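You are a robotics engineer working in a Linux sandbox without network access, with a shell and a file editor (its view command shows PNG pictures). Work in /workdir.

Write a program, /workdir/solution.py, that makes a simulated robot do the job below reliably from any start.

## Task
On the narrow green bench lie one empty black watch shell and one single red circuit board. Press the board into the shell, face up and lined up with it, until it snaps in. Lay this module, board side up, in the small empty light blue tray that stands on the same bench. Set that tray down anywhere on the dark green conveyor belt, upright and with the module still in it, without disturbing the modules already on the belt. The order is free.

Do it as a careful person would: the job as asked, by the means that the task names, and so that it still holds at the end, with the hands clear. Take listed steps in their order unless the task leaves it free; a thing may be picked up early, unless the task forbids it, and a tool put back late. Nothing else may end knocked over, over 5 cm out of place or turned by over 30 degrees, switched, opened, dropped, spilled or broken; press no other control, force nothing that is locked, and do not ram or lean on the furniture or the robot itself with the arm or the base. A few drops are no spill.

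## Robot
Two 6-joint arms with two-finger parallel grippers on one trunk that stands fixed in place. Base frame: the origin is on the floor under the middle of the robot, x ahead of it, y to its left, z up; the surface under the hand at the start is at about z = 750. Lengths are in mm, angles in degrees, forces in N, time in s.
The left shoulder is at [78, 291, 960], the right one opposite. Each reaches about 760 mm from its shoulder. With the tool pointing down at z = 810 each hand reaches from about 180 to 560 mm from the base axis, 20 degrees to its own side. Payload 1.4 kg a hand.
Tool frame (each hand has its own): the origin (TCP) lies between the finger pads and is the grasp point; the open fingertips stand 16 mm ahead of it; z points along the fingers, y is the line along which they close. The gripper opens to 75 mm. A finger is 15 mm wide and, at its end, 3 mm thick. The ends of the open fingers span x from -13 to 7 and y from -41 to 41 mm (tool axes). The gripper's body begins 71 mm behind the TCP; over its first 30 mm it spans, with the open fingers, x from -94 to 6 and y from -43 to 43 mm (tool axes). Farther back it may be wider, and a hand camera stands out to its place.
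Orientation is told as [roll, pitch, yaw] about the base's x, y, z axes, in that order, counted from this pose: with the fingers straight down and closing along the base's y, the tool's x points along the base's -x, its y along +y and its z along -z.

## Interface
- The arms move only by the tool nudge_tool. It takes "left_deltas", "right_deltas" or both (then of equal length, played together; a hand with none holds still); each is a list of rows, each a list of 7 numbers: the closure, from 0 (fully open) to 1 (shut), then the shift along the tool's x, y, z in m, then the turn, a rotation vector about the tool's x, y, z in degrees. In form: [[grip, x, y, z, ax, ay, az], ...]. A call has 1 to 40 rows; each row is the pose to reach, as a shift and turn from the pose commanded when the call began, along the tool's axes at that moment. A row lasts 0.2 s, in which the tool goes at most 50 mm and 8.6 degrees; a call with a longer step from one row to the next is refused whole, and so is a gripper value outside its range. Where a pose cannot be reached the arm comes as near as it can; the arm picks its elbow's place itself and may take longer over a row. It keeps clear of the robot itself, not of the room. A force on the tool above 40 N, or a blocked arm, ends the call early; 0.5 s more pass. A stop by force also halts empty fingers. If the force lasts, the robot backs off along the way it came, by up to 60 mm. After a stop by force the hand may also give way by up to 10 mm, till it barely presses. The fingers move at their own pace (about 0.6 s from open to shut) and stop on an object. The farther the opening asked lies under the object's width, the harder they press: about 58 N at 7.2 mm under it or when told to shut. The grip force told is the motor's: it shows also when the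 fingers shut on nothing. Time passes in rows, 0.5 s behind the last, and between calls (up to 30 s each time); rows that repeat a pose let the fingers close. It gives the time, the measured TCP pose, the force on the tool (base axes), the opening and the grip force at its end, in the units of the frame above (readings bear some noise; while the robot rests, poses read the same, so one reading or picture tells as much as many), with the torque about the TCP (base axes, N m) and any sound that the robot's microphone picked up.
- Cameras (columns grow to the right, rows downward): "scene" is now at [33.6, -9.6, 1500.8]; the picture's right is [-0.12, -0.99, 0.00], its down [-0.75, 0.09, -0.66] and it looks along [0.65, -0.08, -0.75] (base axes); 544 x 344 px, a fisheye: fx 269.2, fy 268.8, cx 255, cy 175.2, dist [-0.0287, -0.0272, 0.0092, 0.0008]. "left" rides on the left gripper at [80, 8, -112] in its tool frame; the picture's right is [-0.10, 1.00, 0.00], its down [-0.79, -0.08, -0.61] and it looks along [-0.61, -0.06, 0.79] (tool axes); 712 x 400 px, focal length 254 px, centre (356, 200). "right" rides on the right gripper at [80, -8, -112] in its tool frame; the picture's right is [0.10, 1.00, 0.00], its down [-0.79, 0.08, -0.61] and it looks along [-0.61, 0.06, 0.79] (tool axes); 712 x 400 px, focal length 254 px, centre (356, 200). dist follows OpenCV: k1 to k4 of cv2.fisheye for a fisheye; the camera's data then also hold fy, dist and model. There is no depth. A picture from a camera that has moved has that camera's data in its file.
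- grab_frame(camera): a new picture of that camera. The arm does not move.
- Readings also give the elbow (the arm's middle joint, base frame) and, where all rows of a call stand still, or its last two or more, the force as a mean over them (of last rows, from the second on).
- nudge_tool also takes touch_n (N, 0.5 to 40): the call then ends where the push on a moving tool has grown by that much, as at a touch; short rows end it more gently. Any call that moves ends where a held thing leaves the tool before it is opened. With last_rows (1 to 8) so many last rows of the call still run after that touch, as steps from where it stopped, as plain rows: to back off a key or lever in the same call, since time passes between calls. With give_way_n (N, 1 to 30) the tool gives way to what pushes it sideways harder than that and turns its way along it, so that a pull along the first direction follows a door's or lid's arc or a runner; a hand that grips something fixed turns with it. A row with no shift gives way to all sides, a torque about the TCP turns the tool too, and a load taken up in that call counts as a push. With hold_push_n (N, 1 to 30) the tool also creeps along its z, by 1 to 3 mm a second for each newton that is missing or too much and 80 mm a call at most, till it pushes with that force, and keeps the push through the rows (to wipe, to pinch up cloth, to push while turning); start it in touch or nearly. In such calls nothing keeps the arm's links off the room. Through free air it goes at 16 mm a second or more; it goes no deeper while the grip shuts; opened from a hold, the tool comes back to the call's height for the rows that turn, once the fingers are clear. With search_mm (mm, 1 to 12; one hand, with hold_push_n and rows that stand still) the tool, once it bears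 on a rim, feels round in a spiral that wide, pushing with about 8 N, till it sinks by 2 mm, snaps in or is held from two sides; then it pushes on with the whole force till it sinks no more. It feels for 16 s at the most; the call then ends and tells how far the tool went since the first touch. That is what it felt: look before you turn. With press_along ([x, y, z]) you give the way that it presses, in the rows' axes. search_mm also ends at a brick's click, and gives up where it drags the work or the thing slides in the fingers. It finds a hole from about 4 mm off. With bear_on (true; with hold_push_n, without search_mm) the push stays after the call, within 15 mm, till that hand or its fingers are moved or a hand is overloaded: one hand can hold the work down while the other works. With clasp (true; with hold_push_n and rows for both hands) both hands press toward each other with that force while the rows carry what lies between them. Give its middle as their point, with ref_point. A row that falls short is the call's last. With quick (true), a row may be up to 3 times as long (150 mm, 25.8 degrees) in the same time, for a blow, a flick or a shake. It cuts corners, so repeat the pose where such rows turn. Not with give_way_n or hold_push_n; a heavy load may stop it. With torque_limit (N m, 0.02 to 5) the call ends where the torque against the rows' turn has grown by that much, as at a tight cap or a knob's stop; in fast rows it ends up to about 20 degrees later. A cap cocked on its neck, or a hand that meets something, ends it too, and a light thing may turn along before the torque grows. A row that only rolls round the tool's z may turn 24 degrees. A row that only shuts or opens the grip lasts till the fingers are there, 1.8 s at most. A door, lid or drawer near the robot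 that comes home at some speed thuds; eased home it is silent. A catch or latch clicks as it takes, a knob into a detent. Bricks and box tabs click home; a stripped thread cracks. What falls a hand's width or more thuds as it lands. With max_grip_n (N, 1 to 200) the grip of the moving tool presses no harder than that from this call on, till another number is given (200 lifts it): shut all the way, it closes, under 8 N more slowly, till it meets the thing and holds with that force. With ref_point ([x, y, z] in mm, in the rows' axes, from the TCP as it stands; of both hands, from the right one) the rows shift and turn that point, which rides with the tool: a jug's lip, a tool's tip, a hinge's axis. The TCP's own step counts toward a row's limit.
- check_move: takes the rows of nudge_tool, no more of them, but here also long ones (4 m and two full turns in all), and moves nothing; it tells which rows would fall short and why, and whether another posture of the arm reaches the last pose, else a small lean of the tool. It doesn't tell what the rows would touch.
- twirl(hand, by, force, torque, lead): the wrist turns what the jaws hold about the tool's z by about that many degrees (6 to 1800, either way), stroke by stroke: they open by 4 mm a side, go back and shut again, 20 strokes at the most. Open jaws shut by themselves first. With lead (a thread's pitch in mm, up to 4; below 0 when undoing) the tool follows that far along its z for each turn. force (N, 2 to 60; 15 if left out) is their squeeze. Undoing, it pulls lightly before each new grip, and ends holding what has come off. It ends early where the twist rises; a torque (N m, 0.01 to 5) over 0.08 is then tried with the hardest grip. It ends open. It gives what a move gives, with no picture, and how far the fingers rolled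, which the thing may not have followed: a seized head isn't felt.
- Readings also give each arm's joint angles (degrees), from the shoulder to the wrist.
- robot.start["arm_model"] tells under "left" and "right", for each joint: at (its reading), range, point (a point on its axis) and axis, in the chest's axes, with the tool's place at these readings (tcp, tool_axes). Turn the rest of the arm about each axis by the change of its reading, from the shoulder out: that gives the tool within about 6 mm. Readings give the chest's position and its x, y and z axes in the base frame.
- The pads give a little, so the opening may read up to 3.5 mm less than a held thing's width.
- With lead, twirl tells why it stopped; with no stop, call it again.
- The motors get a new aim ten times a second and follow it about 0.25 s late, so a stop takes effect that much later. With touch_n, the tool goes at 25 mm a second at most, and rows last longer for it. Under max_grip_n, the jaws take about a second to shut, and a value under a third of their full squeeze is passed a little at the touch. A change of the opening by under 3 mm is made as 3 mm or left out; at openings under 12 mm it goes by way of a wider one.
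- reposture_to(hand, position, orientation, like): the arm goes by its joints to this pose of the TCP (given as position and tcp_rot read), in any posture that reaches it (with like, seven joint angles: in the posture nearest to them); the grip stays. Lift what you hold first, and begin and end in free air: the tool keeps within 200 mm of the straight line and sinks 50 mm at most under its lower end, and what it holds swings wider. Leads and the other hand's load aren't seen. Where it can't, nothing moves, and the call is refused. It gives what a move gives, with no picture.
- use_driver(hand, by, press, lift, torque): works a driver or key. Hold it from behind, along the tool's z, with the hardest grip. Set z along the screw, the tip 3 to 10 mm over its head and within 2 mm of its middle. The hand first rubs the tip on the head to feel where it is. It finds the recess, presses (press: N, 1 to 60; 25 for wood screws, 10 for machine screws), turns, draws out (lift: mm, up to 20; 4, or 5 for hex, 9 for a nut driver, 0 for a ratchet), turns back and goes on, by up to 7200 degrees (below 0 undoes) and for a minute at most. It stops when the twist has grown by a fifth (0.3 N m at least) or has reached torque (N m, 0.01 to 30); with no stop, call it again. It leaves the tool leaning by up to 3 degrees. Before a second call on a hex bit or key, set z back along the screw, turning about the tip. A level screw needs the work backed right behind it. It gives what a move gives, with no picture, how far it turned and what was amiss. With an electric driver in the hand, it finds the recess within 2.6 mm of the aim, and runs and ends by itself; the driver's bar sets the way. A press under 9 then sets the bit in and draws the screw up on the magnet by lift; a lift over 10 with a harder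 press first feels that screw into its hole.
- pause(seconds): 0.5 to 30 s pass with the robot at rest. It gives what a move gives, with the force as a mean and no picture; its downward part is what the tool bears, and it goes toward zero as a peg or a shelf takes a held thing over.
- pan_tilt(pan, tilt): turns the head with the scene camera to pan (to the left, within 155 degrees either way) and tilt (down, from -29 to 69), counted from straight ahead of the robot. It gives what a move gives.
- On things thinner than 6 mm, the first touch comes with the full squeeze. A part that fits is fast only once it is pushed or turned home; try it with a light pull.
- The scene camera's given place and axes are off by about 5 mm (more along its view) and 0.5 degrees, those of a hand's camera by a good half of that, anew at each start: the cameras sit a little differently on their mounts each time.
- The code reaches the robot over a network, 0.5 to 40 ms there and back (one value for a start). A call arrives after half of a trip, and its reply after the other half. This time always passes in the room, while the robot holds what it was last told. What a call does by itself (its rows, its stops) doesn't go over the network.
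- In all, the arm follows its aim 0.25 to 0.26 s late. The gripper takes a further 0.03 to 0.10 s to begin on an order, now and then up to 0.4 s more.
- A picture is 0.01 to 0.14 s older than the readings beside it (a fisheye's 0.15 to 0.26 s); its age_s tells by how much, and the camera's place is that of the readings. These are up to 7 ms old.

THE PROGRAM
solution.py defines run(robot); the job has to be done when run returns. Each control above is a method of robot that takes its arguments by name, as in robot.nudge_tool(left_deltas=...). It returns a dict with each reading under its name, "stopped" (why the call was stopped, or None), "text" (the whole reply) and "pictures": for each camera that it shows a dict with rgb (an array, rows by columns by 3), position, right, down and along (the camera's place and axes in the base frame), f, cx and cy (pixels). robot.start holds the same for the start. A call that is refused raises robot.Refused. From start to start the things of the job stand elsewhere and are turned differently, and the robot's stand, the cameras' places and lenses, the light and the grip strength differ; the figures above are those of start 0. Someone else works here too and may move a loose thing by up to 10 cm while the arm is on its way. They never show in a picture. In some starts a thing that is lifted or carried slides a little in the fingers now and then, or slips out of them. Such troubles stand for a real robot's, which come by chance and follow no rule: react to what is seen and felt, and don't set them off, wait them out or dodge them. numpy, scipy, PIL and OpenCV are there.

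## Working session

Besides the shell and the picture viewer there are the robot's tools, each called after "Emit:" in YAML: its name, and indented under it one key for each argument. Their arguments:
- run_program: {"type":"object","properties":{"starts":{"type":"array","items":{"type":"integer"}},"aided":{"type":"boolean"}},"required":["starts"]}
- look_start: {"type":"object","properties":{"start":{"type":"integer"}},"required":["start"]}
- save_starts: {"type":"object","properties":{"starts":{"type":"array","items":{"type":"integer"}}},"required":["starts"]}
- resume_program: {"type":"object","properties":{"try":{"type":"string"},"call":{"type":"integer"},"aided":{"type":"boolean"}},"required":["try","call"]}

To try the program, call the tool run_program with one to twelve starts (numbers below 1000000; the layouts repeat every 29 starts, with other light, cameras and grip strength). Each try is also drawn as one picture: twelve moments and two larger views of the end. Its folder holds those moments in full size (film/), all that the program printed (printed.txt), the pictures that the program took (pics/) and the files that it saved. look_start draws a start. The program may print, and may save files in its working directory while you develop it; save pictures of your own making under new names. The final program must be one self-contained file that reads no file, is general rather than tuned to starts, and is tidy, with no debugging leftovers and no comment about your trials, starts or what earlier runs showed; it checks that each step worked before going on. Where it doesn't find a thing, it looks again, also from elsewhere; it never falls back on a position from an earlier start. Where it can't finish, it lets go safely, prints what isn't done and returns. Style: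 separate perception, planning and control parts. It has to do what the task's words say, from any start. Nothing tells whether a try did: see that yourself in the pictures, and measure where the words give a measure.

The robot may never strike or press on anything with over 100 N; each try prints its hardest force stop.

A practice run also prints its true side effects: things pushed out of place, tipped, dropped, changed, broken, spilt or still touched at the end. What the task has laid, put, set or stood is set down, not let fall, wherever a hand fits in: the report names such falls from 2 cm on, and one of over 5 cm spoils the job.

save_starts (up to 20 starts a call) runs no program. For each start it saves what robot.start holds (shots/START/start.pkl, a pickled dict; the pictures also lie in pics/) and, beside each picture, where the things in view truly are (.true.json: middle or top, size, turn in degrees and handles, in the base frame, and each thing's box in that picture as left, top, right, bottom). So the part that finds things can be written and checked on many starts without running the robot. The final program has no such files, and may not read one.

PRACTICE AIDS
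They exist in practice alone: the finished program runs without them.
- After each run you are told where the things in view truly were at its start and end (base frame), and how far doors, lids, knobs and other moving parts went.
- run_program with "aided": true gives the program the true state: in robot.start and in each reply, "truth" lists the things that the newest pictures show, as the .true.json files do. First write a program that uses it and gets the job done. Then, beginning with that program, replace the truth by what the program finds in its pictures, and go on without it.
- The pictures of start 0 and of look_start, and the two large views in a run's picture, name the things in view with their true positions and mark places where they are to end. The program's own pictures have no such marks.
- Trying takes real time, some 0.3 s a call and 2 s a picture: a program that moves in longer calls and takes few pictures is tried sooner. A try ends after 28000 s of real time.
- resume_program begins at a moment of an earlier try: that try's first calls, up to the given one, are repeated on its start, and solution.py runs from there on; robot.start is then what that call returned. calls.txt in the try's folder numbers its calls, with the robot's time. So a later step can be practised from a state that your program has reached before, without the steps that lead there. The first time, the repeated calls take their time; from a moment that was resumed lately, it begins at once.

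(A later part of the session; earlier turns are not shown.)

```bash
cd /workdir; cat > tab.py <<'E'
import json,pickle
for s in range(32):
    T={}
    for c in ['scene','right','left']:
        for t in json.load(open(f'shots/{s}/pics/000_{c}.true.json'))['things']:
            if 'centre' in t: T[(t['name'],tuple(t['centre']))]=t
    st=pickle.load(open(f'shots/{s}/start.pkl','rb'))
    print('==',s,st['left_position'],st['right_position'],st['head pan, tilt'],st['chest position'])
    nb=[]
    for (n,c),t in sorted(T.items()):
        if n=='red circuit board': nb.append(c); continue
        if n.startswith('fitted'):continue
        print('   ',n,t['centre'],t['size'],t['yaw'],t['tilt'],t['foot_top_z'])
    print('    bin',nb[:2])
E
python3 tab.py
```

```text
== 0 [299.4, 148.0, 954.3] [307.8, -125.6, 998.5] [-6.8, 49.0] [0.1, -0.0, 960.0]
    black watch module [553.0, -223.0, 751.0] [39.0, 33.0, 9.0] 125.0 0 [746.0, 755.0]
    black watch module [578.0, 236.0, 751.0] [39.0, 33.0, 9.0] -94.0 0 [746.0, 755.0]
    green conveyor belt [666.0, 0.0, 711.0] [3600.0, 353.0, 70.0] 90.0 0 [676.0, 746.0]
    small light blue tray [294.0, 184.0, 774.0] [176.0, 112.0, 48.0] 165.0 0 [750.0, 798.0]
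    wet-glued red circuit board [362.0, -127.0, 754.0] [58.0, 41.0, 10.0] 90.0 2 [748.0, 760.0]
    wet-glued watch module [258.0, -46.0, 755.0] [39.0, 33.0, 9.0] 126.0 0 [750.0, 759.0]
    bin [(229.0, -404.0, 794.0), (235.0, -389.0, 786.0)]
== 1 [314.6, 108.3, 955.2] [309.8, -122.4, 955.0] [40.7, 68.8] [0.1, 0.1, 960.1]
    green conveyor belt [716.0, 0.0, 711.0] [3600.0, 353.0, 70.0] 90.0 0 [676.0, 746.0]
    small light blue tray [341.0, 160.0, 774.0] [176.0, 112.0, 48.0] -172.0 0 [750.0, 798.0]
    wet-glued red circuit board [412.0, -127.0, 754.0] [58.0, 41.0, 10.0] 90.0 2 [748.0, 760.0]
    wet-glued watch module [283.0, -3.0, 755.0] [39.0, 33.0, 9.0] -101.0 0 [750.0, 759.0]
    bin [(279.0, -404.0, 794.0), (285.0, -389.0, 786.0)]
== 2 [307.9, 125.5, 954.7] [303.0, -140.7, 989.6] [26.8, 40.5] [-0.0, -0.1, 960.0]
    green conveyor belt [716.0, 0.0, 711.0] [3600.0, 353.0, 70.0] 90.0 0 [676.0, 746.0]
    small light blue tray [381.0, 60.0, 774.0] [176.0, 112.0, 48.0] -100.0 0 [750.0, 798.0]
    wet-glued red circuit board [412.0, -127.0, 754.0] [58.0, 41.0, 10.0] 90.0 2 [748.0, 760.0]
    wet-glued watch module [314.0, -89.0, 755.0] [39.0, 33.0, 9.0] -4.0 0 [750.0, 759.0]
    bin [(279.0, -404.0, 794.0), (285.0, -389.0, 786.0)]
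== 3 [317.2, 102.5, 955.0] [238.9, -489.9, 1002.7] [2.0, 44.4] [0.1, 0.1, 959.9]
    green conveyor belt [716.0, -50.0, 711.0] [3600.0, 353.0, 70.0] 90.0 0 [676.0, 746.0]
    small light blue tray [400.0, 25.0, 774.0] [176.0, 112.0, 48.0] 144.0 0 [750.0, 798.0]
    wet-glued watch module [471.0, -196.0, 755.0] [39.0, 33.0, 9.0] 157.0 0 [750.0, 759.0]
    bin [(269.0, -569.0, 781.0), (276.0, -570.0, 776.0)]
== 4 [256.6, 91.7, 1001.5] [256.9, -88.1, 1003.6] [25.6, 49.8] [-0.0, 0.1, 960.0]
    green conveyor belt [715.0, 0.0, 711.0] [3600.0, 353.0, 70.0] 90.0 0 [676.0, 746.0]
    small light blue tray [359.0, 113.0, 774.0] [176.0, 112.0, 48.0] 43.0 0 [750.0, 798.0]
    wet-glued red circuit board [413.0, -127.0, 754.0] [58.0, 41.0, 10.0] 90.0 2 [748.0, 760.0]
    wet-glued watch module [363.0, -24.0, 755.0] [39.0, 33.0, 9.0] 12.0 0 [750.0, 759.0]
    bin [(279.0, -404.0, 794.0), (285.0, -389.0, 786.0)]
== 5 [318.0, 99.7, 955.3] [305.5, -133.1, 954.9] [36.0, 51.4] [0.1, -0.0, 960.1]
    black watch module [553.0, -223.0, 751.0] [39.0, 33.0, 9.0] 125.0 0 [746.0, 755.0]
    green conveyor belt [666.0, 0.0, 711.0] [3600.0, 353.0, 70.0] 90.0 0 [676.0, 746.0]
    small light blue tray [321.0, 50.0, 774.0] [176.0, 112.0, 48.0] 99.0 0 [750.0, 798.0]
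    wet-glued red circuit board [362.0, -127.0, 754.0] [58.0, 41.0, 10.0] 90.0 2 [748.0, 760.0]
    wet-glued watch module [303.0, -119.0, 755.0] [39.0, 33.0, 9.0] -121.0 0 [750.0, 759.0]
    bin [(229.0, -404.0, 794.0), (235.0, -389.0, 786.0)]
== 6 [314.9, 110.4, 955.2] [288.8, -167.4, 954.5] [-19.8, 68.8] [0.1, -0.1, 959.8]
    black watch module [578.0, 187.0, 751.0] [39.0, 33.0, 9.0] -94.0 0 [746.0, 755.0]
    green conveyor belt [666.0, -50.0, 711.0] [3600.0, 353.0, 70.0] 90.0 0 [676.0, 746.0]
    small light blue tray [336.0, 160.0, 774.0] [176.0, 112.0, 48.0] 99.0 0 [750.0, 798.0]
    wet-glued red circuit board [363.0, -177.0, 754.0] [58.0, 41.0, 10.0] 90.0 2 [748.0, 760.0]
    wet-glued watch module [381.0, -60.0, 755.0] [39.0, 33.0, 9.0] 163.0 0 [750.0, 759.0]
    bin [(229.0, -454.0, 794.0), (235.0, -439.0, 786.0)]
== 7 [270.9, 36.7, 955.3] [303.3, -252.2, 954.3] [-43.4, 64.9] [0.0, -0.2, 960.0]
    black watch module [553.0, -373.0, 751.0] [39.0, 33.0, 9.0] 125.0 0 [746.0, 755.0]
    green conveyor belt [666.0, -150.0, 711.0] [3600.0, 353.0, 70.0] 90.0 0 [676.0, 746.0]
    small light blue tray [309.0, -18.0, 774.0] [176.0, 112.0, 48.0] 102.0 0 [750.0, 798.0]
    wet-glued red circuit board [362.0, -277.0, 754.0] [58.0, 41.0, 10.0] 90.0 2 [748.0, 760.0]
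    wet-glued watch module [316.0, -192.0, 755.0] [39.0, 33.0, 9.0] -156.0 0 [750.0, 759.0]
    bin [(229.0, -554.0, 794.0), (235.0, -539.0, 786.0)]
== 8 [355.4, 172.1, 954.8] [313.8, -108.5, 975.1] [30.9, 49.1] [0.0, 0.0, 959.9]
    black watch module [628.0, 236.0, 751.0] [39.0, 33.0, 9.0] -94.0 0 [746.0, 755.0]
    green conveyor belt [716.0, 0.0, 711.0] [3600.0, 353.0, 70.0] 90.0 0 [676.0, 746.0]
    small light blue tray [410.0, 177.0, 774.0] [176.0, 112.0, 48.0] -110.0 0 [750.0, 798.0]
    wet-glued red circuit board [412.0, -127.0, 754.0] [58.0, 41.0, 10.0] 90.0 2 [748.0, 760.0]
    wet-glued watch module [324.0, -47.0, 755.0] [39.0, 33.0, 9.0] 143.0 0 [750.0, 759.0]
    bin [(279.0, -404.0, 794.0), (285.0, -389.0, 786.0)]
== 9 [251.4, 103.9, 1009.4] [340.7, -196.9, 954.0] [20.2, 66.2] [0.1, -0.0, 960.0]
    green conveyor belt [716.0, -50.0, 711.0] [3600.0, 353.0, 70.0] 90.0 0 [676.0, 746.0]
    small light blue tray [370.0, 152.0, 774.0] [176.0, 112.0, 48.0] 65.0 0 [750.0, 798.0]
    wet-glued red circuit board [412.0, -177.0, 754.0] [58.0, 41.0, 10.0] 90.0 2 [748.0, 760.0]
    wet-glued watch module [404.0, -81.0, 755.0] [39.0, 33.0, 9.0] -118.0 0 [750.0, 759.0]
    bin [(279.0, -454.0, 794.0), (285.0, -439.0, 786.0)]
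== 10 [311.4, 111.9, 954.2] [352.3, -176.0, 954.3] [1.2, 65.8] [0.0, -0.0, 959.8]
    green conveyor belt [716.0, 0.0, 711.0] [3600.0, 353.0, 70.0] 90.0 0 [676.0, 746.0]
    small light blue tray [377.0, 95.0, 774.0] [176.0, 112.0, 48.0] 154.0 0 [750.0, 798.0]
    wet-glued red circuit board [412.0, -127.0, 754.0] [58.0, 41.0, 10.0] 90.0 2 [748.0, 760.0]
    wet-glued watch module [329.0, -41.0, 755.0] [39.0, 33.0, 9.0] 40.0 0 [750.0, 759.0]
    bin [(279.0, -404.0, 794.0), (285.0, -389.0, 786.0)]
== 11 [307.9, 132.8, 954.6] [306.5, -132.2, 954.7] [28.8, 44.5] [0.0, 0.1, 959.9]
    green conveyor belt [716.0, 0.0, 711.0] [3600.0, 353.0, 70.0] 90.0 0 [676.0, 746.0]
    small light blue tray [397.0, 188.0, 774.0] [176.0, 112.0, 48.0] -40.0 0 [750.0, 798.0]
    wet-glued red circuit board [412.0, -127.0, 754.0] [58.0, 41.0, 10.0] 90.0 2 [748.0, 760.0]
    wet-glued watch module [364.0, -52.0, 755.0] [39.0, 33.0, 9.0] 149.0 0 [750.0, 759.0]
    bin [(279.0, -404.0, 794.0), (285.0, -389.0, 786.0)]
== 12 [307.7, 126.9, 955.0] [301.2, -144.1, 954.4] [3.8, 53.6] [0.2, -0.1, 960.0]
    green conveyor belt [666.0, 0.0, 711.0] [3600.0, 353.0, 70.0] 90.0 0 [676.0, 746.0]
    small light blue tray [300.0, 101.0, 774.0] [176.0, 112.0, 48.0] -80.0 0 [750.0, 798.0]
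    wet-glued red circuit board [362.0, -127.0, 754.0] [58.0, 41.0, 10.0] 90.0 2 [748.0, 760.0]
    wet-glued watch module [349.0, -36.0, 755.0] [39.0, 33.0, 9.0] -165.0 0 [750.0, 759.0]
    bin [(229.0, -404.0, 794.0), (235.0, -389.0, 786.0)]
== 13 [346.6, 189.2, 954.7] [312.4, -113.6, 984.0] [19.9, 55.8] [-0.0, 0.0, 959.9]
    black watch module [628.0, 236.0, 751.0] [39.0, 33.0, 9.0] -94.0 0 [746.0, 755.0]
    green conveyor belt [716.0, 0.0, 711.0] [3600.0, 353.0, 70.0] 90.0 0 [676.0, 746.0]
    small light blue tray [439.0, 213.0, 774.0] [176.0, 112.0, 48.0] 100.0 0 [750.0, 798.0]
    wet-glued red circuit board [412.0, -127.0, 754.0] [58.0, 41.0, 10.0] 90.0 2 [748.0, 760.0]
    wet-glued watch module [355.0, -113.0, 755.0] [39.0, 33.0, 9.0] -92.0 0 [750.0, 759.0]
    bin [(279.0, -404.0, 794.0), (285.0, -389.0, 786.0)]
== 14 [307.9, 124.9, 954.9] [263.3, -457.9, 988.7] [-16.9, 47.5] [0.0, 0.1, 960.1]
    green conveyor belt [715.0, 0.0, 711.0] [3600.0, 353.0, 70.0] 90.0 0 [676.0, 746.0]
    small light blue tray [371.0, 214.0, 774.0] [176.0, 112.0, 48.0] 69.0 0 [750.0, 798.0]
    wet-glued watch module [478.0, -65.0, 755.0] [39.0, 33.0, 9.0] -14.0 0 [750.0, 759.0]
    bin [(269.0, -519.0, 781.0), (276.0, -520.0, 776.0)]
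== 15 [304.2, 134.7, 1007.2] [314.8, -113.5, 954.9] [40.2, 68.8] [-0.0, 0.0, 960.1]
    green conveyor belt [715.0, 0.0, 711.0] [3600.0, 353.0, 70.0] 90.0 0 [676.0, 746.0]
    small light blue tray [415.0, 105.0, 774.0] [176.0, 112.0, 48.0] 162.0 0 [750.0, 798.0]
    wet-glued red circuit board [413.0, -127.0, 754.0] [58.0, 41.0, 10.0] 90.0 2 [748.0, 760.0]
    wet-glued watch module [384.0, -34.0, 755.0] [39.0, 33.0, 9.0] -65.0 0 [750.0, 759.0]
    bin [(279.0, -404.0, 794.0), (285.0, -389.0, 786.0)]
== 16 [289.1, 166.5, 1004.6] [250.1, -105.6, 1022.0] [-8.9, 43.7] [0.1, -0.0, 960.3]
    black charger block [661.0, 154.0, 1164.0] [66.0, 36.0, 24.0] 90.0 0 [1152.0, 1176.0]
    black charging puck [661.0, 160.0, 1180.0] [32.0, 32.0, 9.0] 82.0 0 [1176.0, 1185.0]
    green conveyor belt [715.0, 0.0, 711.0] [3600.0, 353.0, 70.0] 90.0 0 [676.0, 746.0]
    small light blue tray [409.0, 246.0, 774.0] [176.0, 112.0, 48.0] 63.0 0 [750.0, 798.0]
    wet-glued red circuit board [413.0, -127.0, 754.0] [58.0, 41.0, 10.0] 90.0 2 [748.0, 760.0]
    wet-glued watch module [469.0, -11.0, 755.0] [39.0, 33.0, 9.0] 116.0 0 [750.0, 759.0]
    bin [(279.0, -404.0, 794.0), (285.0, -389.0, 786.0)]
== 17 [310.1, 119.1, 954.4] [315.8, -104.9, 976.4] [-11.9, 54.7] [-0.0, 0.0, 960.2]
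    green conveyor belt [716.0, 0.0, 711.0] [3600.0, 353.0, 70.0] 90.0 0 [676.0, 746.0]
    small light blue tray [344.0, 224.0, 774.0] [176.0, 112.0, 48.0] 16.0 0 [750.0, 798.0]
    wet-glued red circuit board [412.0, -127.0, 754.0] [58.0, 41.0, 10.0] 90.0 2 [748.0, 760.0]
    wet-glued watch module [296.0, -30.0, 755.0] [39.0, 33.0, 9.0] -2.0 0 [750.0, 759.0]
    bin [(279.0, -404.0, 794.0), (285.0, -389.0, 786.0)]
== 18 [307.8, 130.3, 993.7] [335.5, -207.4, 954.2] [13.1, 68.8] [-0.0, 0.0, 960.1]
    black watch module [553.0, -273.0, 751.0] [39.0, 33.0, 9.0] 125.0 0 [746.0, 755.0]
    green conveyor belt [666.0, -50.0, 711.0] [3600.0, 353.0, 70.0] 90.0 0 [676.0, 746.0]
    small light blue tray [297.0, 176.0, 774.0] [176.0, 112.0, 48.0] 77.0 0 [750.0, 798.0]
    wet-glued red circuit board [362.0, -177.0, 754.0] [58.0, 41.0, 10.0] 90.0 2 [748.0, 760.0]
    wet-glued watch module [307.0, -202.0, 755.0] [39.0, 33.0, 9.0] 109.0 0 [750.0, 759.0]
    bin [(229.0, -454.0, 794.0), (235.0, -439.0, 786.0)]
== 19 [341.1, 199.2, 954.6] [308.0, -125.1, 954.7] [32.8, 57.4] [-0.1, -0.0, 959.9]
    green conveyor belt [716.0, 50.0, 711.0] [3600.0, 353.0, 70.0] 90.0 0 [676.0, 746.0]
    small light blue tray [419.0, 184.0, 774.0] [176.0, 112.0, 48.0] 98.0 0 [750.0, 798.0]
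    wet-glued red circuit board [412.0, -77.0, 754.0] [58.0, 41.0, 10.0] 90.0 2 [748.0, 760.0]
    wet-glued watch module [457.0, 51.0, 755.0] [39.0, 33.0, 9.0] -99.0 0 [750.0, 759.0]
    bin [(279.0, -354.0, 794.0), (285.0, -339.0, 786.0)]
== 20 [303.3, 131.5, 954.0] [302.7, -140.5, 954.7] [14.8, 42.5] [0.0, -0.0, 960.0]
    green conveyor belt [666.0, 0.0, 711.0] [3600.0, 353.0, 70.0] 90.0 0 [676.0, 746.0]
    small light blue tray [336.0, 157.0, 774.0] [176.0, 112.0, 48.0] 104.0 0 [750.0, 798.0]
    wet-glued red circuit board [362.0, -127.0, 754.0] [58.0, 41.0, 10.0] 90.0 2 [748.0, 760.0]
    wet-glued watch module [278.0, -5.0, 755.0] [39.0, 33.0, 9.0] -144.0 0 [750.0, 759.0]
    bin [(229.0, -404.0, 794.0), (235.0, -389.0, 786.0)]
== 21 [317.0, 103.4, 955.7] [349.7, -228.7, 954.7] [-18.7, 45.4] [-0.1, 0.0, 960.0]
    green conveyor belt [716.0, -50.0, 711.0] [3600.0, 353.0, 70.0] 90.0 0 [676.0, 746.0]
    small light blue tray [346.0, 104.0, 774.0] [176.0, 112.0, 48.0] -76.0 0 [750.0, 798.0]
    wet-glued red circuit board [412.0, -177.0, 754.0] [58.0, 41.0, 10.0] 90.0 2 [748.0, 760.0]
    wet-glued watch module [283.0, -88.0, 755.0] [39.0, 33.0, 9.0] -173.0 0 [750.0, 759.0]
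    bin [(279.0, -454.0, 794.0), (285.0, -439.0, 786.0)]
== 22 [346.9, 186.3, 954.7] [267.5, -58.4, 1004.3] [7.9, 68.8] [0.1, -0.0, 959.9]
    black charger block [661.0, 204.0, 1164.0] [66.0, 36.0, 24.0] 90.0 0 [1152.0, 1176.0]
    black watch module [628.0, 287.0, 751.0] [39.0, 33.0, 9.0] -94.0 0 [746.0, 755.0]
    green conveyor belt [715.0, 50.0, 711.0] [3600.0, 353.0, 70.0] 90.0 0 [676.0, 746.0]
    small light blue tray [373.0, 301.0, 774.0] [176.0, 112.0, 48.0] 78.0 0 [750.0, 798.0]
    wet-glued red circuit board [413.0, -77.0, 754.0] [58.0, 41.0, 10.0] 90.0 2 [748.0, 760.0]
    wet-glued watch module [291.0, 53.0, 755.0] [39.0, 33.0, 9.0] 108.0 0 [750.0, 759.0]
    bin [(279.0, -354.0, 794.0), (285.0, -339.0, 786.0)]
== 23 [350.1, 183.8, 955.0] [300.7, -143.3, 1004.1] [17.6, 40.3] [0.0, 0.1, 960.1]
    green conveyor belt [715.0, 0.0, 711.0] [3600.0, 353.0, 70.0] 90.0 0 [676.0, 746.0]
    small light blue tray [341.0, 37.0, 774.0] [176.0, 112.0, 48.0] 83.0 0 [750.0, 798.0]
    wet-glued red circuit board [413.0, -127.0, 754.0] [58.0, 41.0, 10.0] 90.0 2 [748.0, 760.0]
    wet-glued watch module [459.0, -64.0, 755.0] [39.0, 33.0, 9.0] 174.0 0 [750.0, 759.0]
    bin [(279.0, -404.0, 794.0), (285.0, -389.0, 786.0)]
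== 24 [310.8, 118.1, 954.9] [260.5, -462.1, 997.4] [19.6, 52.8] [0.3, -0.0, 959.9]
    green conveyor belt [715.0, 0.0, 711.0] [3600.0, 353.0, 70.0] 90.0 0 [676.0, 746.0]
    small light blue tray [431.0, 156.0, 774.0] [176.0, 112.0, 48.0] -91.0 0 [750.0, 798.0]
    wet-glued watch module [385.0, -45.0, 755.0] [39.0, 33.0, 9.0] 17.0 0 [750.0, 759.0]
    bin [(269.0, -519.0, 781.0), (276.0, -520.0, 776.0)]
== 25 [304.7, 128.7, 983.4] [299.0, -148.1, 1000.7] [-5.6, 48.9] [-0.1, 0.2, 960.0]
    green conveyor belt [716.0, 0.0, 711.0] [3600.0, 353.0, 70.0] 90.0 0 [676.0, 746.0]
    small light blue tray [386.0, 74.0, 774.0] [176.0, 112.0, 48.0] -154.0 0 [750.0, 798.0]
    wet-glued red circuit board [412.0, -127.0, 754.0] [58.0, 41.0, 10.0] 90.0 2 [748.0, 760.0]
    wet-glued watch module [324.0, -103.0, 755.0] [39.0, 33.0, 9.0] -73.0 0 [750.0, 759.0]
    bin [(279.0, -404.0, 794.0), (285.0, -389.0, 786.0)]
== 26 [306.9, 133.6, 954.6] [308.7, -127.6, 954.5] [22.4, 68.8] [-0.0, -0.1, 960.0]
    green conveyor belt [715.0, 0.0, 711.0] [3600.0, 353.0, 70.0] 90.0 0 [676.0, 746.0]
    small light blue tray [382.0, 251.0, 774.0] [176.0, 112.0, 48.0] 50.0 0 [750.0, 798.0]
    wet-glued red circuit board [413.0, -127.0, 754.0] [58.0, 41.0, 10.0] 90.0 2 [748.0, 760.0]
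    wet-glued watch module [371.0, -42.0, 755.0] [39.0, 33.0, 9.0] 22.0 0 [750.0, 759.0]
    bin [(279.0, -404.0, 794.0), (285.0, -389.0, 786.0)]
== 27 [315.0, 106.1, 955.1] [286.3, -169.8, 1010.7] [10.8, 48.2] [-0.1, 0.2, 960.1]
    black charger block [611.0, 104.0, 1164.0] [66.0, 36.0, 24.0] 90.0 0 [1152.0, 1176.0]
    black charging puck [611.0, 110.0, 1180.0] [32.0, 32.0, 9.0] 82.0 0 [1176.0, 1185.0]
    black watch module [578.0, 186.0, 751.0] [39.0, 33.0, 9.0] -94.0 0 [746.0, 755.0]
    green conveyor belt [666.0, -50.0, 711.0] [3600.0, 353.0, 70.0] 90.0 0 [676.0, 746.0]
    small light blue tray [347.0, 170.0, 774.0] [176.0, 112.0, 48.0] -22.0 0 [750.0, 798.0]
    wet-glued red circuit board [362.0, -177.0, 754.0] [58.0, 41.0, 10.0] 90.0 2 [748.0, 760.0]
    wet-glued watch module [422.0, -107.0, 755.0] [39.0, 33.0, 9.0] 133.0 0 [750.0, 759.0]
    bin [(229.0, -454.0, 794.0), (235.0, -439.0, 786.0)]
== 28 [259.2, 82.6, 1009.0] [298.7, -149.8, 954.4] [-0.8, 42.8] [-0.0, 0.0, 959.9]
    black watch module [553.0, -273.0, 751.0] [39.0, 33.0, 9.0] 125.0 0 [746.0, 755.0]
    green conveyor belt [666.0, -50.0, 711.0] [3600.0, 353.0, 70.0] 90.0 0 [676.0, 746.0]
    small light blue tray [346.0, 194.0, 774.0] [176.0, 112.0, 48.0] 96.0 0 [750.0, 798.0]
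    wet-glued red circuit board [362.0, -177.0, 754.0] [58.0, 41.0, 10.0] 90.0 2 [748.0, 760.0]
    wet-glued watch module [413.0, -73.0, 755.0] [39.0, 33.0, 9.0] 8.0 0 [750.0, 759.0]
    bin [(229.0, -454.0, 794.0), (235.0, -439.0, 786.0)]
== 29 [297.8, 150.8, 954.3] [304.9, -132.7, 1013.7] [46.3, 68.8] [0.0, -0.1, 960.0]
    black watch module [578.0, 236.0, 751.0] [39.0, 33.0, 9.0] -94.0 0 [746.0, 755.0]
    green conveyor belt [666.0, 0.0, 711.0] [3600.0, 353.0, 70.0] 90.0 0 [676.0, 746.0]
    small light blue tray [294.0, 184.0, 774.0] [176.0, 112.0, 48.0] 165.0 0 [750.0, 798.0]
    wet-glued red circuit board [362.0, -127.0, 754.0] [58.0, 41.0, 10.0] 90.0 2 [748.0, 760.0]
    wet-glued watch module [258.0, -46.0, 755.0] [39.0, 33.0, 9.0] 126.0 0 [750.0, 759.0]
    bin [(229.0, -404.0, 794.0), (235.0, -389.0, 786.0)]
== 30 [305.4, 136.3, 954.9] [311.5, -123.0, 954.7] [37.2, 45.9] [0.0, 0.0, 960.0]
    green conveyor belt [715.0, 0.0, 711.0] [3600.0, 353.0, 70.0] 90.0 0 [676.0, 746.0]
    small light blue tray [341.0, 160.0, 774.0] [176.0, 112.0, 48.0] -172.0 0 [750.0, 798.0]
    wet-glued red circuit board [413.0, -127.0, 754.0] [58.0, 41.0, 10.0] 90.0 2 [748.0, 760.0]
    wet-glued watch module [283.0, -3.0, 755.0] [39.0, 33.0, 9.0] -101.0 0 [750.0, 759.0]
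    bin [(279.0, -404.0, 794.0), (285.0, -389.0, 786.0)]
== 31 [316.0, 102.3, 955.0] [346.2, -188.5, 954.3] [7.8, 61.3] [0.0, -0.1, 960.0]
    green conveyor belt [716.0, 0.0, 711.0] [3600.0, 353.0, 70.0] 90.0 0 [676.0, 746.0]
    small light blue tray [381.0, 60.0, 774.0] [176.0, 112.0, 48.0] -100.0 0 [750.0, 798.0]
    wet-glued red circuit board [412.0, -127.0, 754.0] [58.0, 41.0, 10.0] 90.0 2 [748.0, 760.0]
    wet-glued watch module [314.0, -89.0, 755.0] [39.0, 33.0, 9.0] -4.0 0 [750.0, 759.0]
    bin [(279.0, -404.0, 794.0), (285.0, -389.0, 786.0)]
```

```bash
cd /workdir; cat > mont.py <<'E'
import pickle,cv2,numpy as np
for k in range(4):
    rows=[]
    for s in range(k*4,k*4+4):
        st=pickle.load(open(f'shots/{s}/start.pkl','rb'))
        P=st['pictures']
        sc=np.zeros((400,544,3),np.uint8); sc[:344]=P['scene']['rgb']
        rows.append(np.hstack([sc,P['left']['rgb'],P['right']['rgb']]))
    cv2.imwrite(f'pics/m{k}.png',np.vstack(rows)[:,:,::-1])
E
python3 mont.py
```

```text
(no output)
```

View /workdir/pics/m0.png

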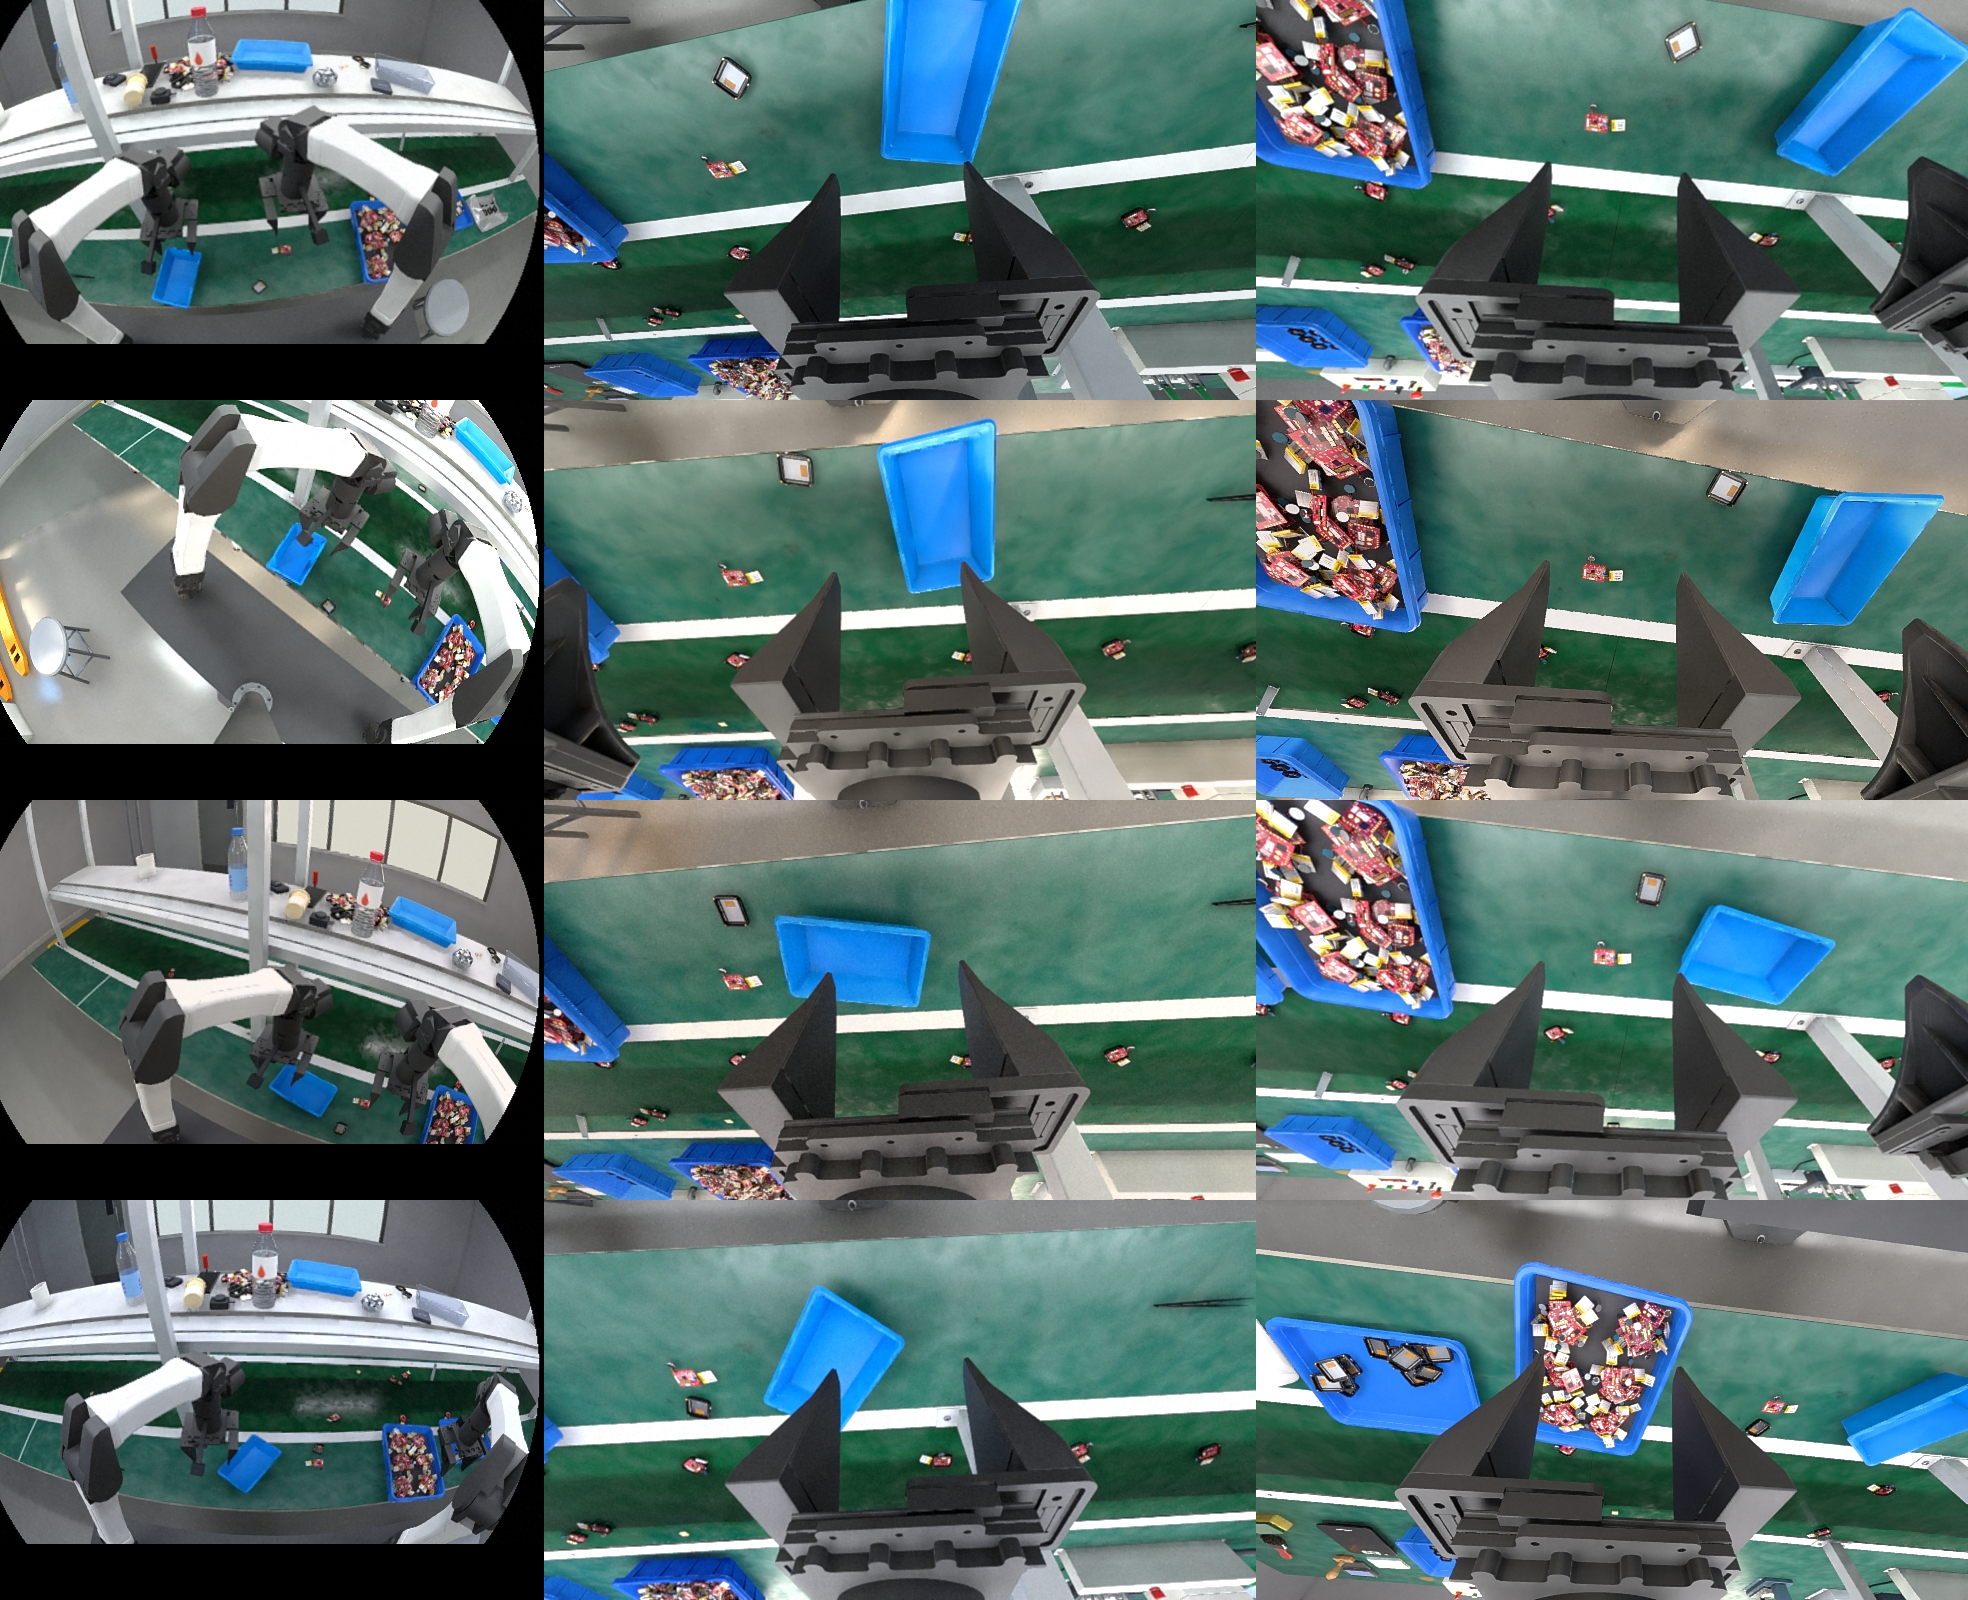

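```bash
cd /workdir; cat > zoom.py <<'E'
import pickle,cv2,numpy as np,json
tiles=[]
for s in range(0,12):
    st=pickle.load(open(f'shots/{s}/start.pkl','rb'))
    for n in ['wet-glued red circuit board','wet-glued watch module']:
        for t in json.load(open(f'shots/{s}/pics/000_right.true.json'))['things']:
            if t['name']==n and 'box' in t:
                b=t['box'];cx=(b[0]+b[2])//2;cy=(b[1]+b[3])//2
                im=cv2.getRectSubPix(st['pictures']['right']['rgb'],(64,64),(cx,cy))
                tiles.append(cv2.resize(im,None,fx=5,fy=5,interpolation=cv2.INTER_CUBIC))
tiles=tiles[:20]
cv2.imwrite('pics/z.png',np.vstack([np.hstack(tiles[i:i+4]) for i in range(0,20,4)])[:,:,::-1])
E
python3 zoom.py
```

```text
(no output)
```

View /workdir/pics/z.png

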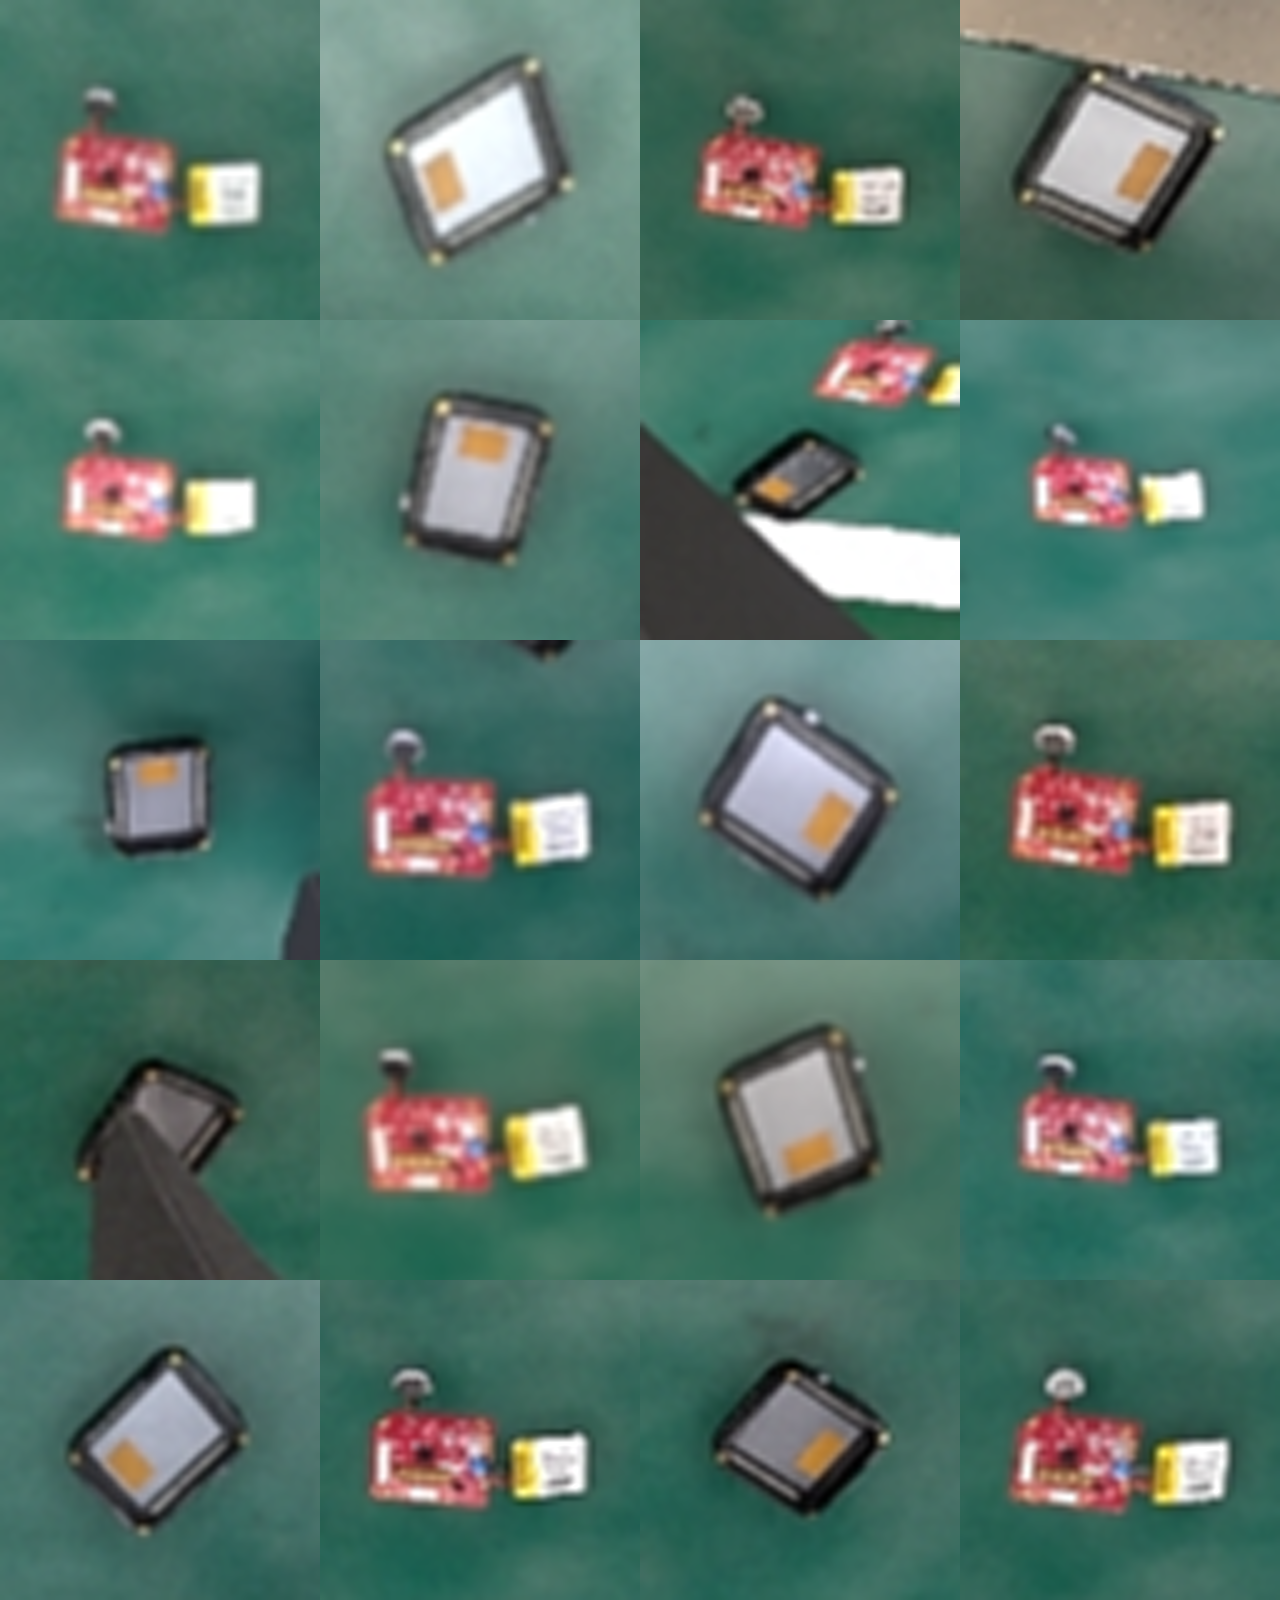

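```bash
mkdir -p /workdir/dev; cd /workdir; cat > dev/lib0.py <<'E'
import numpy as np, cv2, pickle, time
from scipy.spatial.transform import Rotation as Rot
R0=np.diag([-1.,1.,-1.])
def rot_of(rpy): return Rot.from_euler('xyz',rpy,degrees=True).as_matrix()@R0
def rpy_of(R): return Rot.from_matrix(R@R0.T).as_euler('xyz',degrees=True)
LOG=[]
class Arm:
    def __init__(s,robot,hand,state):
        s.robot=robot;s.hand=hand;s.state=state;s.grip=0.
        s.cp=s.p.copy(); s.cR=s.R.copy()
    @property
    def p(s): return np.array(s.state['r'][s.hand+'_position'])
    @property
    def R(s): return rot_of(s.state['r'][s.hand+'_tcp_rot'])
    def rows(s,dp,dR,step=30,astep=6,hold=0):
        dl=s.cR.T@dp; rv=Rot.from_matrix(s.cR.T@dR@s.cR).as_rotvec(degrees=True)
        n=int(max(1,np.ceil(np.linalg.norm(dl)/step),np.ceil(np.linalg.norm(rv)/astep)))
        rows=[[s.grip,*(dl*k/n/1000),*(rv*k/n)] for k in range(1,n+1)]
        return [[float(v) for v in r] for r in rows+[rows[-1]]*hold]
    def go(s,p,R=None,step=30,hold=0,**kw):
        p=np.array(p,float); R=s.cR if R is None else R
        t=time.time()
        r=getattr(s.robot,'nudge_tool')(**{s.hand+'_deltas':s.rows(p-s.cp,R@s.cR.T,step=step,hold=hold)},**kw)
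        s.state['r']=r; s.cp=p; s.cR=R
        h=s.hand
        print('go',h,p.round(1),rpy_of(R).round(1),'->',r[h+'_position'],r[h+'_tcp_rot'],'F',r[h+'_force'],'gap',r[h+'_finger_gap'],r[h+'_grasp_force'],r['stopped'],'t',r['t'],list(r['pictures']),round(time.time()-t,1))
        if r['stopped']: print(r['text'])
        return r
def snap(robot,cam,tag):
    r=robot.grab_frame(camera=cam)
    LOG.append((tag,dict(r)))
    pickle.dump(LOG,open('log.pkl','wb'))
    return r
def thing(r,name):
    for t in r['truth']:
        if t['name']==name and 'centre' in t: return t
E
cat dev/lib0.py > solution.py; cat >> solution.py <<'E'
def run(robot):
    st={'r':robot.start}
    print(robot.start.keys()); print(type(robot.start['truth']))
    b=thing(robot.start,'wet-glued red circuit board'); s=thing(robot.start,'wet-glued watch module')
    print(b,s)
    A=Arm(robot,'right',st)
    B=np.array(b['centre']);S=np.array(s['centre'])
    r=A.go([B[0],B[1],860],rot_of([0,0,0])); print(r['text']); print(r.keys())
    r=snap(robot,'right','b860'); print(r['text']); print(r.keys())
    A.go([B[0],B[1],800]); snap(robot,'right','b800')
    A.go([B[0]+70,B[1],790]); snap(robot,'right','b790f')
    A.go([B[0]+10,B[1],790],rot_of([0,35,0])); snap(robot,'right','btilt')
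    A.go([B[0],B[1],800],rot_of([0,0,90])); snap(robot,'right','b800y90')
    A.go([B[0],B[1],800],rot_of([0,0,0]))
    A.go([B[0],B[1],800],rot_of([0,0,-80])); snap(robot,'right','b800y-80')
    A.go([S[0],S[1],800],rot_of([0,0,0])); snap(robot,'right','s800')
    A.go([S[0]+70,S[1],790],rot_of([0,0,0])); snap(robot,'right','s790f')
    A.grip=1;A.go([S[0],S[1],800],hold=3); snap(robot,'right','shut')
    A.grip=0.66;A.go([S[0],S[1],800],hold=3); snap(robot,'right','25')
    print(robot.pan_tilt(pan=0,tilt=60)['text']);snap(robot,'scene','scene')
E
```

```text
(no output)
```

Emit:
run_program:
  starts: [0]
  aided: true

```text
start 0: the program ran to its end; ended at 25 s after 23 calls; force stops 0; side effects: none; picture: runs/004_start0/film.png
truly, at the start (base frame, mm): wet-glued watch module middle [258.0, -46.0, 755.0], turned 126.0 degrees; small light blue tray top [294.0, 184.0, 754.0], turned 165.0 degrees; small light blue tray middle [294.0, 184.0, 774.0], turned 165.0 degrees; green conveyor belt middle [666.0, 0.0, 711.0], turned 90.0 degrees; wet-glued red circuit board middle [362.0, -127.0, 754.0], turned 90.0 degrees; red circuit board middle [274.0, -386.0, 792.0], turned 118.0 degrees; red circuit board middle [243.0, -378.0, 779.0], turned 26.0 degrees; red circuit board middle [235.0, -389.0, 786.0], turned 68.0 degrees; red circuit board middle [332.0, -396.0, 782.0], turned 158.0 degrees; red circuit board middle [310.0, -397.0, 786.0], turned 84.0 degrees; fitted red circuit board middle [569.0, 223.0, 752.0], turned -94.0 degrees; fitted red circuit board middle [551.0, -208.0, 758.0], turned 125.0 degrees; red circuit board middle [349.0, -413.0, 801.0], turned 38.0 degrees; black watch module middle [578.0, 236.0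, 751.0], turned -94.0 degrees; red circuit board middle [229.0, -404.0, 794.0], turned -158.0 degrees; black watch module middle [553.0, -223.0, 751.0], turned 125.0 degrees
truly, at the end (base frame, mm): wet-glued watch module middle [310.0, -124.0, 755.0], turned 122.0 degrees; small light blue tray top [294.0, 184.0, 754.0], turned 165.0 degrees; small light blue tray middle [294.0, 184.0, 774.0], turned 165.0 degrees; green conveyor belt middle [666.0, 0.0, 711.0], turned 90.0 degrees; wet-glued red circuit board middle [362.0, -127.0, 754.0], turned 90.0 degrees; fitted red circuit board middle [551.0, -208.0, 758.0], turned 125.0 degrees; black watch module middle [553.0, -223.0, 751.0], turned 125.0 degrees; fitted red circuit board middle [569.0, 223.0, 752.0], turned -94.0 degrees; black watch module middle [578.0, 236.0, 751.0], turned -94.0 degrees; black charger block middle [611.0, 154.0, 1164.0], turned 90.0 degrees; red circuit board middle [392.0, -410.0, 782.0], turned 144.0 degrees; black charging puck middle [611.0, 160.0, 1180.0], turned 82.0 degrees; red circuit board middle [406.0, -435.0, 781.0], turned -132.0 degrees; red circuit board middle [433.0, -429.0, 790.0], turned 45.0 degrees; cream plastic jar middle [640.0, 237.0, 1180.0], turned 97.0 degrees; red circuit board middle [391.0, -442.0, 787.0], turned -116.0 degrees
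n', 'left_tcp_rot', 'left_force', 'left_ft_torque', 'left_finger_gap', 'left_grasp_force', 'left_joint angles', 'left_elbow', 'right_position', 'right_tcp_rot', 'right_force', 'right_ft_torque', 'right_finger_gap', 'right_grasp_force', 'right_joint angles', 'right_elbow', "right joints allow a turn about the tool's z of", 'chest position', 'chest axes', 'head pan, tilt', 'truth', 'pictures'])
taken
dict_keys(['stopped', 'text', 'taken', 'truth', 'pictures'])
go right [ 362. -127.  800.] [0. 0. 0.] -> [362.3, -125.0, 804.7] [0.6, -0.5, -0.1] F [-3.1, -0.4, 2.3] gap 74.9 0.0 None t 2.5 [] 0.9
go right [ 432. -127.  790.] [0. 0. 0.] -> [431.0, -123.1, 792.7] [0.4, -0.3, -0.1] F [-7.2, -3.0, 1.6] gap 74.9 0.0 None t 3.7 [] 1.1
go right [ 372. -127.  790.] [ 0. 35.  0.] -> [378.2, -125.8, 791.3] [-0.3, 29.8, 0.0] F [-3.6, -0.5, 0.7] gap 74.9 0.1 None t 5.4 [] 1.7
go right [ 362. -127.  800.] [ 0.  0. 90.] -> [366.8, -128.4, 795.5] [-3.7, 0.3, 89.2] F [5.5, 4.1, -3.4] gap 74.9 0.0 None t 9.2 [] 3.5
go right [ 362. -127.  800.] [0. 0. 0.] -> [367.6, -126.6, 796.7] [-0.2, -4.0, 0.5] F [-2.3, -0.3, -0.1] gap 74.9 0.0 None t 12.7 [] 3.2
go right [ 362. -127.  800.] [  0.   0. -80.] -> [366.4, -127.0, 795.7] [3.7, -1.0, -79.4] F [6.9, 2.3, -2.7] gap 74.9 0.1 None t 16.1 [] 3.4
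go right [258. -46. 800.] [0. 0. 0.] -> [264.4, -46.6, 793.6] [0.6, -4.0, -0.7] F [0.3, -1.0, 1.1] gap 74.9 0.1 None t 19.4 [] 3.5
go right [328. -46. 790.] [0. 0. 0.] -> [333.8, -45.6, 790.5] [0.4, -4.5, -0.4] F [-5.3, -2.5, 1.2] gap 74.9 0.1 None t 20.6 [] 1.2
go right [258. -46. 800.] [0. 0. 0.] -> [262.9, -47.3, 788.5] [0.0, -3.6, 0.0] F [2.3, 2.1, -1.8] gap 0.0 44.4 None t 22.3 [] 1.8
go right [258. -46. 800.] [0. 0. 0.] -> [262.4, -47.1, 788.5] [0.0, -3.5, 0.1] F [1.5, 0.8, -0.6] gap 25.8 0.1 None t 23.9 [] 1.6
t: 25.1
left_position: [299.5, 148.1, 954.3]
left_tcp_rot: [-0.2, 0.1, 0.1]
left_force: [0.4, -0.5, -0.5]
left_ft_torque: [0.0, -0.03, 0.01]
left_finger_gap: 74.9
left_grasp_force: 0.1
left_joint angles: [28.1, 11.0, 0.0, 98.3, 70.7, 89.7, 28.1]
left_elbow: [121.9, 267.1, 1218.9]
right_position: [262.4, -47.1, 788.5]
right_tcp_rot: [0.0, -3.5, 0.1]
right_force: [1.8, 0.0, -0.2]
right_ft_torque: [0.06, 0.05, 0.03]
right_finger_gap: 25.8
right_grasp_force: 0.0
right_joint angles: [47.0, 28.9, 0.0, 114.2, 34.5, 92.6, 46.9]
right_elbow: [161.2, -191.8, 1191.0]
chest position: [0.1, -0.0, 960.0]
chest axes: [[1.0, 0.0, 0.0], [0.0, 1.0, 0.0], [0.0, 0.0, 1.0]]
head pan, tilt: [0.0, 60.0]
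```

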